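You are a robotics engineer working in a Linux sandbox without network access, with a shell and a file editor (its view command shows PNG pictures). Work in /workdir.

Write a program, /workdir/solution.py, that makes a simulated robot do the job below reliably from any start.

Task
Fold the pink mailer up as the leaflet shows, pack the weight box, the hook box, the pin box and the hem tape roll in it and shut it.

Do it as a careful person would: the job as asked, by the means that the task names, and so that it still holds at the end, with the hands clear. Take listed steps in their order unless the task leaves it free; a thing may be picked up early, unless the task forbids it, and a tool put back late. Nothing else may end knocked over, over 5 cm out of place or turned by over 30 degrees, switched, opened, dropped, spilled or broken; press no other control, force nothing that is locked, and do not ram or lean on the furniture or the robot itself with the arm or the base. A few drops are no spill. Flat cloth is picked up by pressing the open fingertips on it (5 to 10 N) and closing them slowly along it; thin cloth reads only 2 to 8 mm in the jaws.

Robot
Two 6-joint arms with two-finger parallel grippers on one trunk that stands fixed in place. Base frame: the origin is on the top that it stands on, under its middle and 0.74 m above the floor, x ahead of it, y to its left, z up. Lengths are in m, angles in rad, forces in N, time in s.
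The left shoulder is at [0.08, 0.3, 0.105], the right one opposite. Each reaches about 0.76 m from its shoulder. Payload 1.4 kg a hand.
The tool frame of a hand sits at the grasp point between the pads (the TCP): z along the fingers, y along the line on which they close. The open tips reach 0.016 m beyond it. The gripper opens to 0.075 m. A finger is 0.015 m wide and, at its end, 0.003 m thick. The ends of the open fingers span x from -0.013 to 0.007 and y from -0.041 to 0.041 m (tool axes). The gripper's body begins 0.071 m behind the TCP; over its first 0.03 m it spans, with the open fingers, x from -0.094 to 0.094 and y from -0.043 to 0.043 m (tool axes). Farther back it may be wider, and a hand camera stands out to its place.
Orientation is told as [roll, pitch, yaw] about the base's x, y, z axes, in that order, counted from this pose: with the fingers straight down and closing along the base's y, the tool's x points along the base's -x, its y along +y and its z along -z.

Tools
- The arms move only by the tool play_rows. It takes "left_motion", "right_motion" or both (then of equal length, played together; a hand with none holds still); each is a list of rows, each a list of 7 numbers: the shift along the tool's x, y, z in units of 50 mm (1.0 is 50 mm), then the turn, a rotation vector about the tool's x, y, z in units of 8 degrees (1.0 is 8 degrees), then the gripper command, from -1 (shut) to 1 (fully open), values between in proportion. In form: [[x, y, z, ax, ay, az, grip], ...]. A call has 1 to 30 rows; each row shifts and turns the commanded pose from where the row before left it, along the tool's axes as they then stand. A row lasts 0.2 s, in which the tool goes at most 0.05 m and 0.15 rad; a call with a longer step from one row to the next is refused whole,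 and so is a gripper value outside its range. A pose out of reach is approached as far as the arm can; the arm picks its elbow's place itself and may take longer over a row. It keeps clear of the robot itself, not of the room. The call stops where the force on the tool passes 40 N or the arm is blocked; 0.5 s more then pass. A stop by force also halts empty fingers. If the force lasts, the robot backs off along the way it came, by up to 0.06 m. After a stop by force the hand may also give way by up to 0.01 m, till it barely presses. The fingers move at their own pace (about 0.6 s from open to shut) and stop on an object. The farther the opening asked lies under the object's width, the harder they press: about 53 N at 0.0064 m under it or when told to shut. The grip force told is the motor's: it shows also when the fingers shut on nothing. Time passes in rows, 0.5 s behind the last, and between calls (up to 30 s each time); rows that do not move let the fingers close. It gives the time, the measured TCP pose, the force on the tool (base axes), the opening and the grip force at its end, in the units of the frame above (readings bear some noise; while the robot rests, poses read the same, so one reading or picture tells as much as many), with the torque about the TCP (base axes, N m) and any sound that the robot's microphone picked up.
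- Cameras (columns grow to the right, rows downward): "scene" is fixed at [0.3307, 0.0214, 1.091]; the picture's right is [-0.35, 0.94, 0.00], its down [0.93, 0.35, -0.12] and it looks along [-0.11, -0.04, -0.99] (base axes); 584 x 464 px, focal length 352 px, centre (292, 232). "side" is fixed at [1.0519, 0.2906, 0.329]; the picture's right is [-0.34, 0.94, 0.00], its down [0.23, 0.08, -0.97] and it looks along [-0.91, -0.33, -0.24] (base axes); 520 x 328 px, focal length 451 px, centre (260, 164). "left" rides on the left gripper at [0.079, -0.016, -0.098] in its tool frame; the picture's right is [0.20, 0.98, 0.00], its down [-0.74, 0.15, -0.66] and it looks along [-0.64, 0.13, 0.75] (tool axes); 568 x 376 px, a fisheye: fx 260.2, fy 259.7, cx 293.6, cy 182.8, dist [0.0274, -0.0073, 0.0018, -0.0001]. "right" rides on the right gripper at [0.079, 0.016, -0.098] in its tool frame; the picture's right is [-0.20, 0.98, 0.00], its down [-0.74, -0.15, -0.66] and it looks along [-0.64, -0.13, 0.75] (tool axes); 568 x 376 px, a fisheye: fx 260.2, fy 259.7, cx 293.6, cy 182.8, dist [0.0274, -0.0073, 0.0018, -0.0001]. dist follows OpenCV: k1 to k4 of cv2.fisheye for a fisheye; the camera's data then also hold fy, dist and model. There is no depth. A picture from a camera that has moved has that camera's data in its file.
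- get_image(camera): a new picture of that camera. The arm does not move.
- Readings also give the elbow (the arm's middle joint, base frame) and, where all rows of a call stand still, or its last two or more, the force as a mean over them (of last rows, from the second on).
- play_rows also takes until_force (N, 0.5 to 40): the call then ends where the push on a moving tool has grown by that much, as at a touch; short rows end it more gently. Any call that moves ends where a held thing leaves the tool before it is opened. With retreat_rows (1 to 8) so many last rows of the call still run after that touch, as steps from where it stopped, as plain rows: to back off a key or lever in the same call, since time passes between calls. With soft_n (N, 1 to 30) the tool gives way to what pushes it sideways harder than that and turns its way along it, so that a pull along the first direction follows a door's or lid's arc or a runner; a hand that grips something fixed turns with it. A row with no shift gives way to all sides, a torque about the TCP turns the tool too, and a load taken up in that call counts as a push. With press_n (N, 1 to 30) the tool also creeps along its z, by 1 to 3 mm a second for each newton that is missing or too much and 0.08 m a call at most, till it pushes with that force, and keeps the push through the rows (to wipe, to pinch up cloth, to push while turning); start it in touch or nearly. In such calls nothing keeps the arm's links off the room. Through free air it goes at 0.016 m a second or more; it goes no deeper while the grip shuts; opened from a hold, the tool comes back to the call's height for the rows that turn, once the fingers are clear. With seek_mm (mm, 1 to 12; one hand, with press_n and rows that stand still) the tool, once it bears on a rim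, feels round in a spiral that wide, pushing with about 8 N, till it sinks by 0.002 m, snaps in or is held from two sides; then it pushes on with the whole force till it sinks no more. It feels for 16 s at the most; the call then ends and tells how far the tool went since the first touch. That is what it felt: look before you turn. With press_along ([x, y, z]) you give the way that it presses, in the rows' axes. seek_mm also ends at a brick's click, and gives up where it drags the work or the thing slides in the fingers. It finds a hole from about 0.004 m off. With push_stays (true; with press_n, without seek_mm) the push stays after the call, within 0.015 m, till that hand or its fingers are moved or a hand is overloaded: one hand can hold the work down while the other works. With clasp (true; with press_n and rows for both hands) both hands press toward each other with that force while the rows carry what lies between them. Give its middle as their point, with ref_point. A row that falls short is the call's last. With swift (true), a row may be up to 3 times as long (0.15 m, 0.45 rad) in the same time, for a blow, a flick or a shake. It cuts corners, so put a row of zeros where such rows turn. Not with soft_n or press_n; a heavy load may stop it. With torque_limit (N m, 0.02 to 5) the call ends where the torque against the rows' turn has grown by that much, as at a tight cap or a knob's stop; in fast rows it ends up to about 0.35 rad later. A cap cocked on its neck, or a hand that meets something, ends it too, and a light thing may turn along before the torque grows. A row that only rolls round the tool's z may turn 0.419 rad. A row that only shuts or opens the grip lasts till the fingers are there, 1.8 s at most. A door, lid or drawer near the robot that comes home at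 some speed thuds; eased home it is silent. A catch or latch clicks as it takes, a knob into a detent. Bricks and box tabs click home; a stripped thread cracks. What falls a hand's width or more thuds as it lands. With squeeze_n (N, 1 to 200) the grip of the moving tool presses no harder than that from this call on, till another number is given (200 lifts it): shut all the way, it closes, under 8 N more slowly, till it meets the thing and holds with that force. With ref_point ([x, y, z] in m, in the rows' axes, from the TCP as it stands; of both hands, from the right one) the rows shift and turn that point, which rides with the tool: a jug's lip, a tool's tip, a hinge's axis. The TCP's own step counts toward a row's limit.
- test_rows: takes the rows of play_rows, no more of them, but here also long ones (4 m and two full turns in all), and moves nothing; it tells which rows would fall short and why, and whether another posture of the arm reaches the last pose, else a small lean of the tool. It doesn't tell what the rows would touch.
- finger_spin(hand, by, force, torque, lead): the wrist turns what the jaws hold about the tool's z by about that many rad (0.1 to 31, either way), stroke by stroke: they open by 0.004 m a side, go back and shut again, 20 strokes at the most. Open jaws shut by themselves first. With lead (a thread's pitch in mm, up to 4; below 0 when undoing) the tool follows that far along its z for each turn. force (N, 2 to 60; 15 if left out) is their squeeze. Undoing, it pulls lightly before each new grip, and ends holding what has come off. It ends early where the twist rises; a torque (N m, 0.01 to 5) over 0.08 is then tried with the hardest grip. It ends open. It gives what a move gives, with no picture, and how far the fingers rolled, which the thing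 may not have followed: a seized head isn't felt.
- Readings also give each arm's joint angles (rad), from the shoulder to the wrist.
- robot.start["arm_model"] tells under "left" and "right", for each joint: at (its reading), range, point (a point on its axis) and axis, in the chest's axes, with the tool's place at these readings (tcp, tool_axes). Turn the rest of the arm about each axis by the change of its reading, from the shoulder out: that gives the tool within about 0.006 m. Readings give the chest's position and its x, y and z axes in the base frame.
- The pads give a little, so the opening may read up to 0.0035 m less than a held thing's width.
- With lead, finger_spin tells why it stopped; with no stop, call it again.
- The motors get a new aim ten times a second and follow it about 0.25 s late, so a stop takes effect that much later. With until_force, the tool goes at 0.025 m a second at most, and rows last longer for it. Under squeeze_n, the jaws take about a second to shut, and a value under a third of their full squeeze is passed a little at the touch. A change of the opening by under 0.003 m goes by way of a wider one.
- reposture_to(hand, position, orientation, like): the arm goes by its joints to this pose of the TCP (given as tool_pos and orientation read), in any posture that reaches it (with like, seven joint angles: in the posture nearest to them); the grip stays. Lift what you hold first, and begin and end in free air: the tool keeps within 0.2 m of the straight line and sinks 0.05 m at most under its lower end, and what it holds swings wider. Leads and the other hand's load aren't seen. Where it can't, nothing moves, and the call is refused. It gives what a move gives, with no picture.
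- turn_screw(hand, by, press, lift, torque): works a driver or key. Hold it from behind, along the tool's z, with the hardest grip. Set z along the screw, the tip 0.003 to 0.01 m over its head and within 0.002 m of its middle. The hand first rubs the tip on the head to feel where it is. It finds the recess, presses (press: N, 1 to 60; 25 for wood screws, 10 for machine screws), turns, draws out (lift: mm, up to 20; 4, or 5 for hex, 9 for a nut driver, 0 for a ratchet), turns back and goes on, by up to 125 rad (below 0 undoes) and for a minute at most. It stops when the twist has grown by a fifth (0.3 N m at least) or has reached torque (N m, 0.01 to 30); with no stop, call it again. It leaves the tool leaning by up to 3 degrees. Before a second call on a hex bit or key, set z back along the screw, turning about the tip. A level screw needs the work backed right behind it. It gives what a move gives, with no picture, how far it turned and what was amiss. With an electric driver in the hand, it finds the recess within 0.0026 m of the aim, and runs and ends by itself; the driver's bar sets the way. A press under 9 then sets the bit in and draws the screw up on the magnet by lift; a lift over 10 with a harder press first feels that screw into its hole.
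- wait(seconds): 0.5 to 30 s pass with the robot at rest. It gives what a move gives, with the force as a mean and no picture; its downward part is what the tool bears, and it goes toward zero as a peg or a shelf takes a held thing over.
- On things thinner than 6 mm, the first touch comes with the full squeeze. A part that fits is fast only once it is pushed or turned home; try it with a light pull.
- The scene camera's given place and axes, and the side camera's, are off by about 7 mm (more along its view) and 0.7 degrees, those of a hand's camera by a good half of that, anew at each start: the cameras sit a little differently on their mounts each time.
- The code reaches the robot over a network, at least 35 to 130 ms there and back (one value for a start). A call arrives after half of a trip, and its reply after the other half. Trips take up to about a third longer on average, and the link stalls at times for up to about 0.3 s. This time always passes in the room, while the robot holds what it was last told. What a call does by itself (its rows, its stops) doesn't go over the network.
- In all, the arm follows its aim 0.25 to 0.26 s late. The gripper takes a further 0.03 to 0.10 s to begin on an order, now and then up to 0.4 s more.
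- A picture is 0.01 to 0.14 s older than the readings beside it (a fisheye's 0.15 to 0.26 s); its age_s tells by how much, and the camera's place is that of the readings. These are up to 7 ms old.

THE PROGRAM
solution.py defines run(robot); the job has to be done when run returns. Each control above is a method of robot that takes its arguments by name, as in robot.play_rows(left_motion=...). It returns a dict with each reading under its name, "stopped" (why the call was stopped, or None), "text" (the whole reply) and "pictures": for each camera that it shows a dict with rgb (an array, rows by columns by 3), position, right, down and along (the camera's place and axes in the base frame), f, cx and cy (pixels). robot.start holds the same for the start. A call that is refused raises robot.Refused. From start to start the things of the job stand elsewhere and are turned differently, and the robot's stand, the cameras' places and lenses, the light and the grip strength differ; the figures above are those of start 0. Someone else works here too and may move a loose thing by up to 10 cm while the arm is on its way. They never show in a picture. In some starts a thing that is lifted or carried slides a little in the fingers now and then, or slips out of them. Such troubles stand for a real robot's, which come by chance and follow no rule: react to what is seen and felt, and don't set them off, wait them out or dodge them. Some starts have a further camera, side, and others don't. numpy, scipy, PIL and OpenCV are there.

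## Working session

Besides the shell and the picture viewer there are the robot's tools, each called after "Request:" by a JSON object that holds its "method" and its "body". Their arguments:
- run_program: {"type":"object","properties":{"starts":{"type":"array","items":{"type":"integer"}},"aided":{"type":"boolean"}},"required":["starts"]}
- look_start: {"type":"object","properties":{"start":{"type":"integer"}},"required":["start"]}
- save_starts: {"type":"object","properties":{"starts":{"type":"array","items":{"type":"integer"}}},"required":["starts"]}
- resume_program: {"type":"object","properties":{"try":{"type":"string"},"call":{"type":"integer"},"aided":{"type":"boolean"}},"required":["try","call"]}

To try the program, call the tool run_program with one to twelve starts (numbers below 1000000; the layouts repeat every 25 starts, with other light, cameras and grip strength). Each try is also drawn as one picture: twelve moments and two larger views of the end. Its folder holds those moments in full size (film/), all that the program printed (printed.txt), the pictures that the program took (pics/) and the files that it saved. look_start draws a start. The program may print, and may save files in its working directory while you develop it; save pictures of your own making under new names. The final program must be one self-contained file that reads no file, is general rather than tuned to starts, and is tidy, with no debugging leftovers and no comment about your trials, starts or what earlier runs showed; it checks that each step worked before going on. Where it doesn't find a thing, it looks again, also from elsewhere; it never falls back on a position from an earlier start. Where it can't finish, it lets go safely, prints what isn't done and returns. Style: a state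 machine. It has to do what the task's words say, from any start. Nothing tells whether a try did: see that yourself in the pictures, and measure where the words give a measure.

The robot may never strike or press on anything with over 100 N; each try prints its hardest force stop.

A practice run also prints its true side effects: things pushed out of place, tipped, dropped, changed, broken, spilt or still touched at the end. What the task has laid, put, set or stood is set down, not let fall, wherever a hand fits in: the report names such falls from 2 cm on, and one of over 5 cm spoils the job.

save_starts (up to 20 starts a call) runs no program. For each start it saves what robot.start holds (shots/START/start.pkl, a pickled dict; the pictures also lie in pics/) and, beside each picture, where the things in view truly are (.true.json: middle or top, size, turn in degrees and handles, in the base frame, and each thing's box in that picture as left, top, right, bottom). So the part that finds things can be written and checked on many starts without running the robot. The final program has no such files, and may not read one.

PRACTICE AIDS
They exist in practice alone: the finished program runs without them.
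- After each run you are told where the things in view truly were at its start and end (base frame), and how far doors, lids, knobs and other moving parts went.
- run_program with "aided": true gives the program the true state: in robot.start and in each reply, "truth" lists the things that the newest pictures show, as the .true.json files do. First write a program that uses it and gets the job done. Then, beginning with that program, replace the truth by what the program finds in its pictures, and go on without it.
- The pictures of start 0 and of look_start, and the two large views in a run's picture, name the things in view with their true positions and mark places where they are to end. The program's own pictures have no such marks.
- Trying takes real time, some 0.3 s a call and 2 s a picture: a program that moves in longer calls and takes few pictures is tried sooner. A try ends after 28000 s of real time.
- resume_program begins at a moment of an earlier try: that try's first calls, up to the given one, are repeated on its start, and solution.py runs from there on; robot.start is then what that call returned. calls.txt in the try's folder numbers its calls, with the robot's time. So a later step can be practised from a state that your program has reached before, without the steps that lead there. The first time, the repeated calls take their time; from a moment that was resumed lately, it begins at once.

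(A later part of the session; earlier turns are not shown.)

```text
truly, at the start (base frame, m): pink mailer middle [0.14, 0.09, 0.002], turned 90.0 degrees; weight box middle [0.229, 0.624, 0.014], turned -172.0 degrees; pink mailer inside top [0.136, 0.09, 0.003], turned 90.0 degrees; hook box middle [0.128, 0.617, 0.015], turned -179.0 degrees; pin box middle [0.234, 0.546, 0.014], turned -174.0 degrees; hem tape roll middle [0.133, 0.538, 0.015], turned -176.0 degrees; pink mailer right front ear middle [0.235, 0.214, 0.002], turned to -0.0 degrees (shut 90.0, open 0.0); pink mailer right inner wall middle [0.14, 0.292, 0.002], turned to 0.0 degrees (shut 90.0, open 0.0); pink mailer right wall top middle [0.14, 0.257, 0.002], turned to 0.0 degrees (shut 90.0, open 0.0); pink mailer front wall middle [0.236, 0.09, 0.002], turned to 0.0 degrees (shut 90.0, open 0.0); pink mailer right outer wall middle [0.14, 0.221, 0.002], turned to 0.0 degrees (shut 90.0, open 0.0); pink mailer left front ear middle [0.235, -0.034, 0.002], turned to -0.0 degrees (shut 90.0, open 0.0); pink mailer left inner wall middle [0.14, -0.112, 0.002], turned to 0.0 degrees (shut 90.0, open 0.0); pink mailer left wall top middle [0.14, -0.077, 0.002], turned to 0.0 degrees (shut 90.0, open 0.0); notions order tray middle [0.181, 0.581, 0.005], turned -176.0 degrees; pink mailer right back ear middle [0.045, 0.214, 0.002], turned to 0.0 degrees (shut 90.0, open 0.0)
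truly, at the end (base frame, m): pink mailer middle [0.227, -0.036, 0.002], turned -72.0 degrees; weight box middle [0.249, 0.02, 0.012], turned 109.0 degrees; pink mailer inside top [0.231, -0.035, 0.003], turned -72.0 degrees; hook box middle [0.276, -0.06, 0.013], turned 108.0 degrees; pin box middle [0.201, -0.009, 0.012], turned 112.0 degrees; hem tape roll middle [0.229, -0.071, 0.013], turned 123.0 degrees; pink mailer right wall top middle [0.257, -0.126, 0.067], turned to 80.8 degrees (shut 90.0, open 0.0); pink mailer right outer wall middle [0.258, -0.13, 0.034], turned to 89.6 degrees (shut 90.0, open 0.0); pink mailer right back ear middle [0.29, -0.116, 0.032], turned to 89.6 degrees (shut 90.0, open 0.0); pink mailer right inner wall middle [0.256, -0.123, 0.036], turned to 98.5 degrees (shut 90.0, open 0.0); pink mailer right lid wing middle [0.254, -0.119, 0.04], turned to 89.1 degrees (shut 90.0, open 0.0); pink mailer right front ear middle [0.221, -0.138, 0.035], turned to 89.5 degrees (shut 90.0, open 0.0); pink mailer left back ear middle [0.231, 0.065, 0.032], turned to 89.6 degrees (shut 90.0, open 0.0); pink mailer left wall top middle [0.198, 0.055, 0.067], turned to 78.8 degrees (shut 90.0, open 0.0); pink mailer lid middle [0.228, -0.036, 0.064], turned to 91.0 degrees (shut 90.0, open 0.0); pink mailer left outer wall middle [0.197, 0.058, 0.034], turned to 89.7 degrees (shut 90.0, open 0.0)
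truly, parts that move: pink mailer right front ear turns from 90 (shut) to 0 (open) degrees: -0 at the start, -76.5 to 159 on the way, 89.5 at the end; pink mailer right inner wall turns from 90 (shut) to 0 (open) degrees: 0 at the start, 0 to 111.2 on the way, 98.5 at the end; pink mailer right wall top turns from 90 (shut) to 0 (open) degrees: 0 at the start, 0 to 99.4 on the way, 80.8 at the end; pink mailer front wall turns from 90 (shut) to 0 (open) degrees: 0 at the start, -0.1 to 160.6 on the way, 85.9 at the end; pink mailer right outer wall turns from 90 (shut) to 0 (open) degrees: 0 at the start, 0 to 90.4 on the way, 89.6 at the end; pink mailer left front ear turns from 90 (shut) to 0 (open) degrees: -0 at the start, -76.5 to 157.7 on the way, 89.6 at the end; pink mailer left inner wall turns from 90 (shut) to 0 (open) degrees: 0 at the start, 0 to 111.2 on the way, 100.5 at the end; pink mailer left wall top turns from 90 (shut) to 0 (open) degrees: 0 at the start, 0 to 98.9 on the way, 78.8 at the end

start 117: the program ran to its end; ended at 692 s after 456 calls; force stops 0; side effects: none; picture: runs/073_start117/film.png
truly, at the start (base frame, m): pink mailer middle [0.092, -0.106, 0.002], turned 45.0 degrees; weight box middle [0.353, 0.305, 0.014], turned -128.0 degrees; pink mailer inside top [0.089, -0.103, 0.003], turned 45.0 degrees; hook box middle [0.284, 0.23, 0.015], turned -135.0 degrees; pin box middle [0.411, 0.253, 0.014], turned -130.0 degrees; hem tape roll middle [0.343, 0.177, 0.015], turned -132.0 degrees; notions order tray middle [0.347, 0.241, 0.005], turned -132.0 degrees; bobbin cover middle [0.481, 0.403, 0.018], turned 45.0 degrees; thread guide post middle [0.431, 0.445, 0.027], turned 45.0 degrees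; bobbin case middle [0.544, 0.332, 0.007], turned 45.0 degrees; pin rack middle [0.484, 0.442, 0.009], turned 45.0 degrees; spool felt middle [0.528, 0.45, 0.015], turned 45.0 degrees; spool pin middle [0.481, 0.495, 0.051], turned 45.0 degrees; wound bobbin middle [0.594, 0.382, 0.006], turned 45.0 degrees; hem guide middle [0.629, 0.31, 0.008], turned 45.0 degrees; pink mailer right front ear middle [0.247, -0.086, 0.002], turned to -0.0 degrees (shut 90.0, open 0.0)
truly, at the end (base frame, m): pink mailer middle [0.257, -0.022, 0.002], turned -122.0 degrees; weight box middle [0.308, -0.006, 0.012], turned 58.0 degrees; pink mailer inside top [0.26, -0.024, 0.003], turned -122.0 degrees; hook box middle [0.262, -0.079, 0.013], turned 52.0 degrees; pin box middle [0.252, 0.017, 0.012], turned -122.0 degrees; hem tape roll middle [0.343, 0.177, 0.015], turned -132.0 degrees; pink mailer right lid wing middle [0.291, -0.176, 0.112], turned to 1.0 degrees (shut 90.0, open 0.0); pink mailer tuck flap middle [0.405, -0.116, 0.176], turned to 0.1 degrees (shut 90.0, open 0.0); notions order tray middle [0.347, 0.241, 0.005], turned -132.0 degrees; pink mailer lid middle [0.351, -0.081, 0.111], turned to -41.3 degrees (shut 90.0, open 0.0); thread guide post middle [0.431, 0.445, 0.027], turned 45.0 degrees; bobbin cover middle [0.481, 0.403, 0.018], turned 45.0 degrees; pink mailer right back ear middle [0.237, -0.122, 0.034], turned to 89.5 degrees (shut 90.0, open 0.0); pink mailer left wall top middle [0.308, 0.059, 0.067], turned to 79.7 degrees (shut 90.0, open 0.0); pink mailer right wall top middle [0.206, -0.102, 0.067], turned to 80.0 degrees (shut 90.0, open 0.0); pink mailer left front ear middle [0.276, 0.079, 0.035], turned to 89.5 degrees (shut 90.0, open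 0.0)
truly, parts that move: pink mailer right front ear turns from 90 (shut) to 0 (open) degrees: -0 at the start, -64.8 to 161.3 on the way, 89.5 at the end; pink mailer right outer wall turns from 90 (shut) to 0 (open) degrees: 0 at the start, -0.1 to 90.4 on the way, 89.6 at the end; pink mailer right wall top turns from 90 (shut) to 0 (open) degrees: 0 at the start, 0 to 99 on the way, 80 at the end; pink mailer right inner wall turns from 90 (shut) to 0 (open) degrees: 0 at the start, 0 to 112.2 on the way, 99.3 at the end; pink mailer right back ear turns from 90 (shut) to 0 (open) degrees: 0 at the start, 0 to 158 on the way, 89.5 at the end; pink mailer front wall turns from 90 (shut) to 0 (open) degrees: 0 at the start, 0 to 157.1 on the way, 86.1 at the end; pink mailer back wall turns from 90 (shut) to 0 (open) degrees: -0 at the start, -0.5 to 128.2 on the way, 86.8 at the end; pink mailer right lid wing turns from 90 (shut) to 0 (open) degrees: 0 at the start, 0 to 1.4 on the way, 1 at the end

start 118: the program ran to its end; ended at 941 s after 669 calls; force stops 0; side effects: none; picture: runs/073_start118/film.png
truly, at the start (base frame, m): pink mailer middle [0.092, -0.106, 0.002], turned 45.0 degrees; weight box middle [0.344, 0.152, 0.014], turned -26.0 degrees; pink mailer inside top [0.089, -0.103, 0.003], turned 45.0 degrees; hook box middle [0.432, 0.101, 0.015], turned -33.0 degrees; pin box middle [0.383, 0.219, 0.014], turned -28.0 degrees; hem tape roll middle [0.472, 0.169, 0.015], turned -30.0 degrees; bobbin cover middle [0.481, 0.403, 0.018], turned 45.0 degrees; thread guide post middle [0.431, 0.445, 0.027], turned 45.0 degrees; notions order tray middle [0.408, 0.16, 0.005], turned -30.0 degrees; bobbin case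 middle [0.544, 0.332, 0.007], turned 45.0 degrees; pin rack middle [0.484, 0.442, 0.009], turned 45.0 degrees; spool felt middle [0.528, 0.45, 0.015], turned 45.0 degrees; spool pin middle [0.481, 0.495, 0.051], turned 45.0 degrees; wound bobbin middle [0.594, 0.382, 0.006], turned 45.0 degrees; hem guide middle [0.629, 0.31, 0.008], turned 45.0 degrees; pink mailer right front ear middle [0.247, -0.086, 0.002], turned to -0.0 degrees (shut 90.0, open 0.0)
truly, at the end (base frame, m): pink mailer middle [0.2, 0.04, 0.002], turned -120.0 degrees; weight box middle [0.25, 0.055, 0.012], turned -121.0 degrees; pink mailer inside top [0.203, 0.038, 0.003], turned -120.0 degrees; hook box middle [0.209, -0.019, 0.013], turned -120.0 degrees; pin box middle [0.192, 0.078, 0.012], turned -119.0 degrees; hem tape roll middle [0.157, 0.016, 0.013], turned -144.0 degrees; pink mailer left lid wing middle [0.271, 0.103, 0.126], turned to 81.1 degrees (shut 90.0, open 0.0); pink mailer left wall top middle [0.247, 0.122, 0.067], turned to 90.0 degrees (shut 90.0, open 0.0); notions order tray middle [0.409, 0.163, 0.005], turned -32.0 degrees; pink mailer left outer wall middle [0.249, 0.125, 0.034], turned to 89.6 degrees (shut 90.0, open 0.0); thread guide post middle [0.431, 0.445, 0.027], turned 45.0 degrees; pink mailer left front ear middle [0.214, 0.141, 0.035], turned to 89.5 degrees (shut 90.0, open 0.0); pink mailer left inner wall middle [0.245, 0.119, 0.035], turned to 89.4 degrees (shut 90.0, open 0.0); pink mailer left back ear middle [0.277, 0.105, 0.032], turned to 89.6 degrees (shut 90.0, open 0.0); bobbin cover middle [0.481, 0.403, 0.018], turned 45.0 degrees; pink mailer tuck flap middle [0.214, 0.032, 0.19], turned to 81.2 degrees (shut 90.0, open 0.0)
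truly, parts that move: pink mailer right front ear turns from 90 (shut) to 0 (open) degrees: -0 at the start, -69 to 162.1 on the way, 89.6 at the end; pink mailer right outer wall turns from 90 (shut) to 0 (open) degrees: 0 at the start, 0 to 90.4 on the way, 89.6 at the end; pink mailer right wall top turns from 90 (shut) to 0 (open) degrees: 0 at the start, 0 to 98.2 on the way, 94 at the end; pink mailer right inner wall turns from 90 (shut) to 0 (open) degrees: 0 at the start, 0 to 107.9 on the way, 85.4 at the end; pink mailer right back ear turns from 90 (shut) to 0 (open) degrees: 0 at the start, 0 to 153.1 on the way, 89.6 at the end; pink mailer front wall turns from 90 (shut) to 0 (open) degrees: 0 at the start, 0 to 158.3 on the way, 85.4 at the end; pink mailer back wall turns from 90 (shut) to 0 (open) degrees: -0 at the start, -0.3 to 131.3 on the way, 91.2 at the end; pink mailer right lid wing turns from 90 (shut) to 0 (open) degrees: 0 at the start, 0 to 136.8 on the way, 74.6 at the end
```

```bash
cd /workdir/src; ls; wc -l [a-z]_*.py; cat oo.sh; cat x4.py
```

```text
a_geometry.py
ang.py
b_arm.py
c_mailer.py
calib.pkl
calib2.pkl
camposes.pkl
d_motion.py
d_sight.py
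d_things.py
dev_job.py
dev_rig.py
e_plan.py
f_job.py
fake.py
final.sh
fk.sh
g_job.py
lg.py
lib.py
mk.sh
o.sh
oo.sh
out.txt
pv.py
t.py
t1.py
t10.py
t2.py
t3.py
t4.py
t5.py
t6.py
t7.py
t8.py
t9.py
te.py
tl.py
v0.py
v1.py
v2.py
v3.py
v4.py
v5.py
x1.py
x2.py
x3.py
x4.py
x5.py
x6.py
x7.py
   105 a_geometry.py
   148 b_arm.py
   134 c_mailer.py
   303 d_motion.py
   365 d_sight.py
   142 d_things.py
   124 e_plan.py
   307 f_job.py
   795 g_job.py
  2423 total
#!/bin/bash
# oo.sh RUN start... : compact out.txt
r=$1; shift
for n in "$@"; do echo "== $n"; cat /workdir/runs/${r}_start$n/out.txt | grep -vE "^   (stroke|press|way|legs|hold|grip|backstop|carry|seen)" | sed -E "s/ +/ /g; s/\[ /[/g; s/ \]/]/g; s/ t=[0-9]+\]/]/; s/ tilt 0//; s/([0-9])\.[0-9]?([] ])/\1\2/g; s/'[a-z]+': -?([0-9]|1[0-4])(, |\})/\2/g; s/\{(, )*/{/; s/(, )+/,/g; s/\{\} //; s/'//g" | grep -vE "^ \[[0-9]+\] (\{.*\} )?\[[-0-9,]+\] -?[0-9]+ (tilt 1 )?$" | awk '/^[a-z]/{printf "\n%s",$0;next} /^ @/{printf " @%s",$3;next} {printf " |%s",$0}' | sed -E 's/ +/ /g; s/fold (in|up) the //; s/station [0-9]+ /st /g' | cut -c1-${W:-600}; echo; done
def main(spy):
    job=dev_job(spy,False); dev_states(spy,job,tries=3); job.recover()
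```

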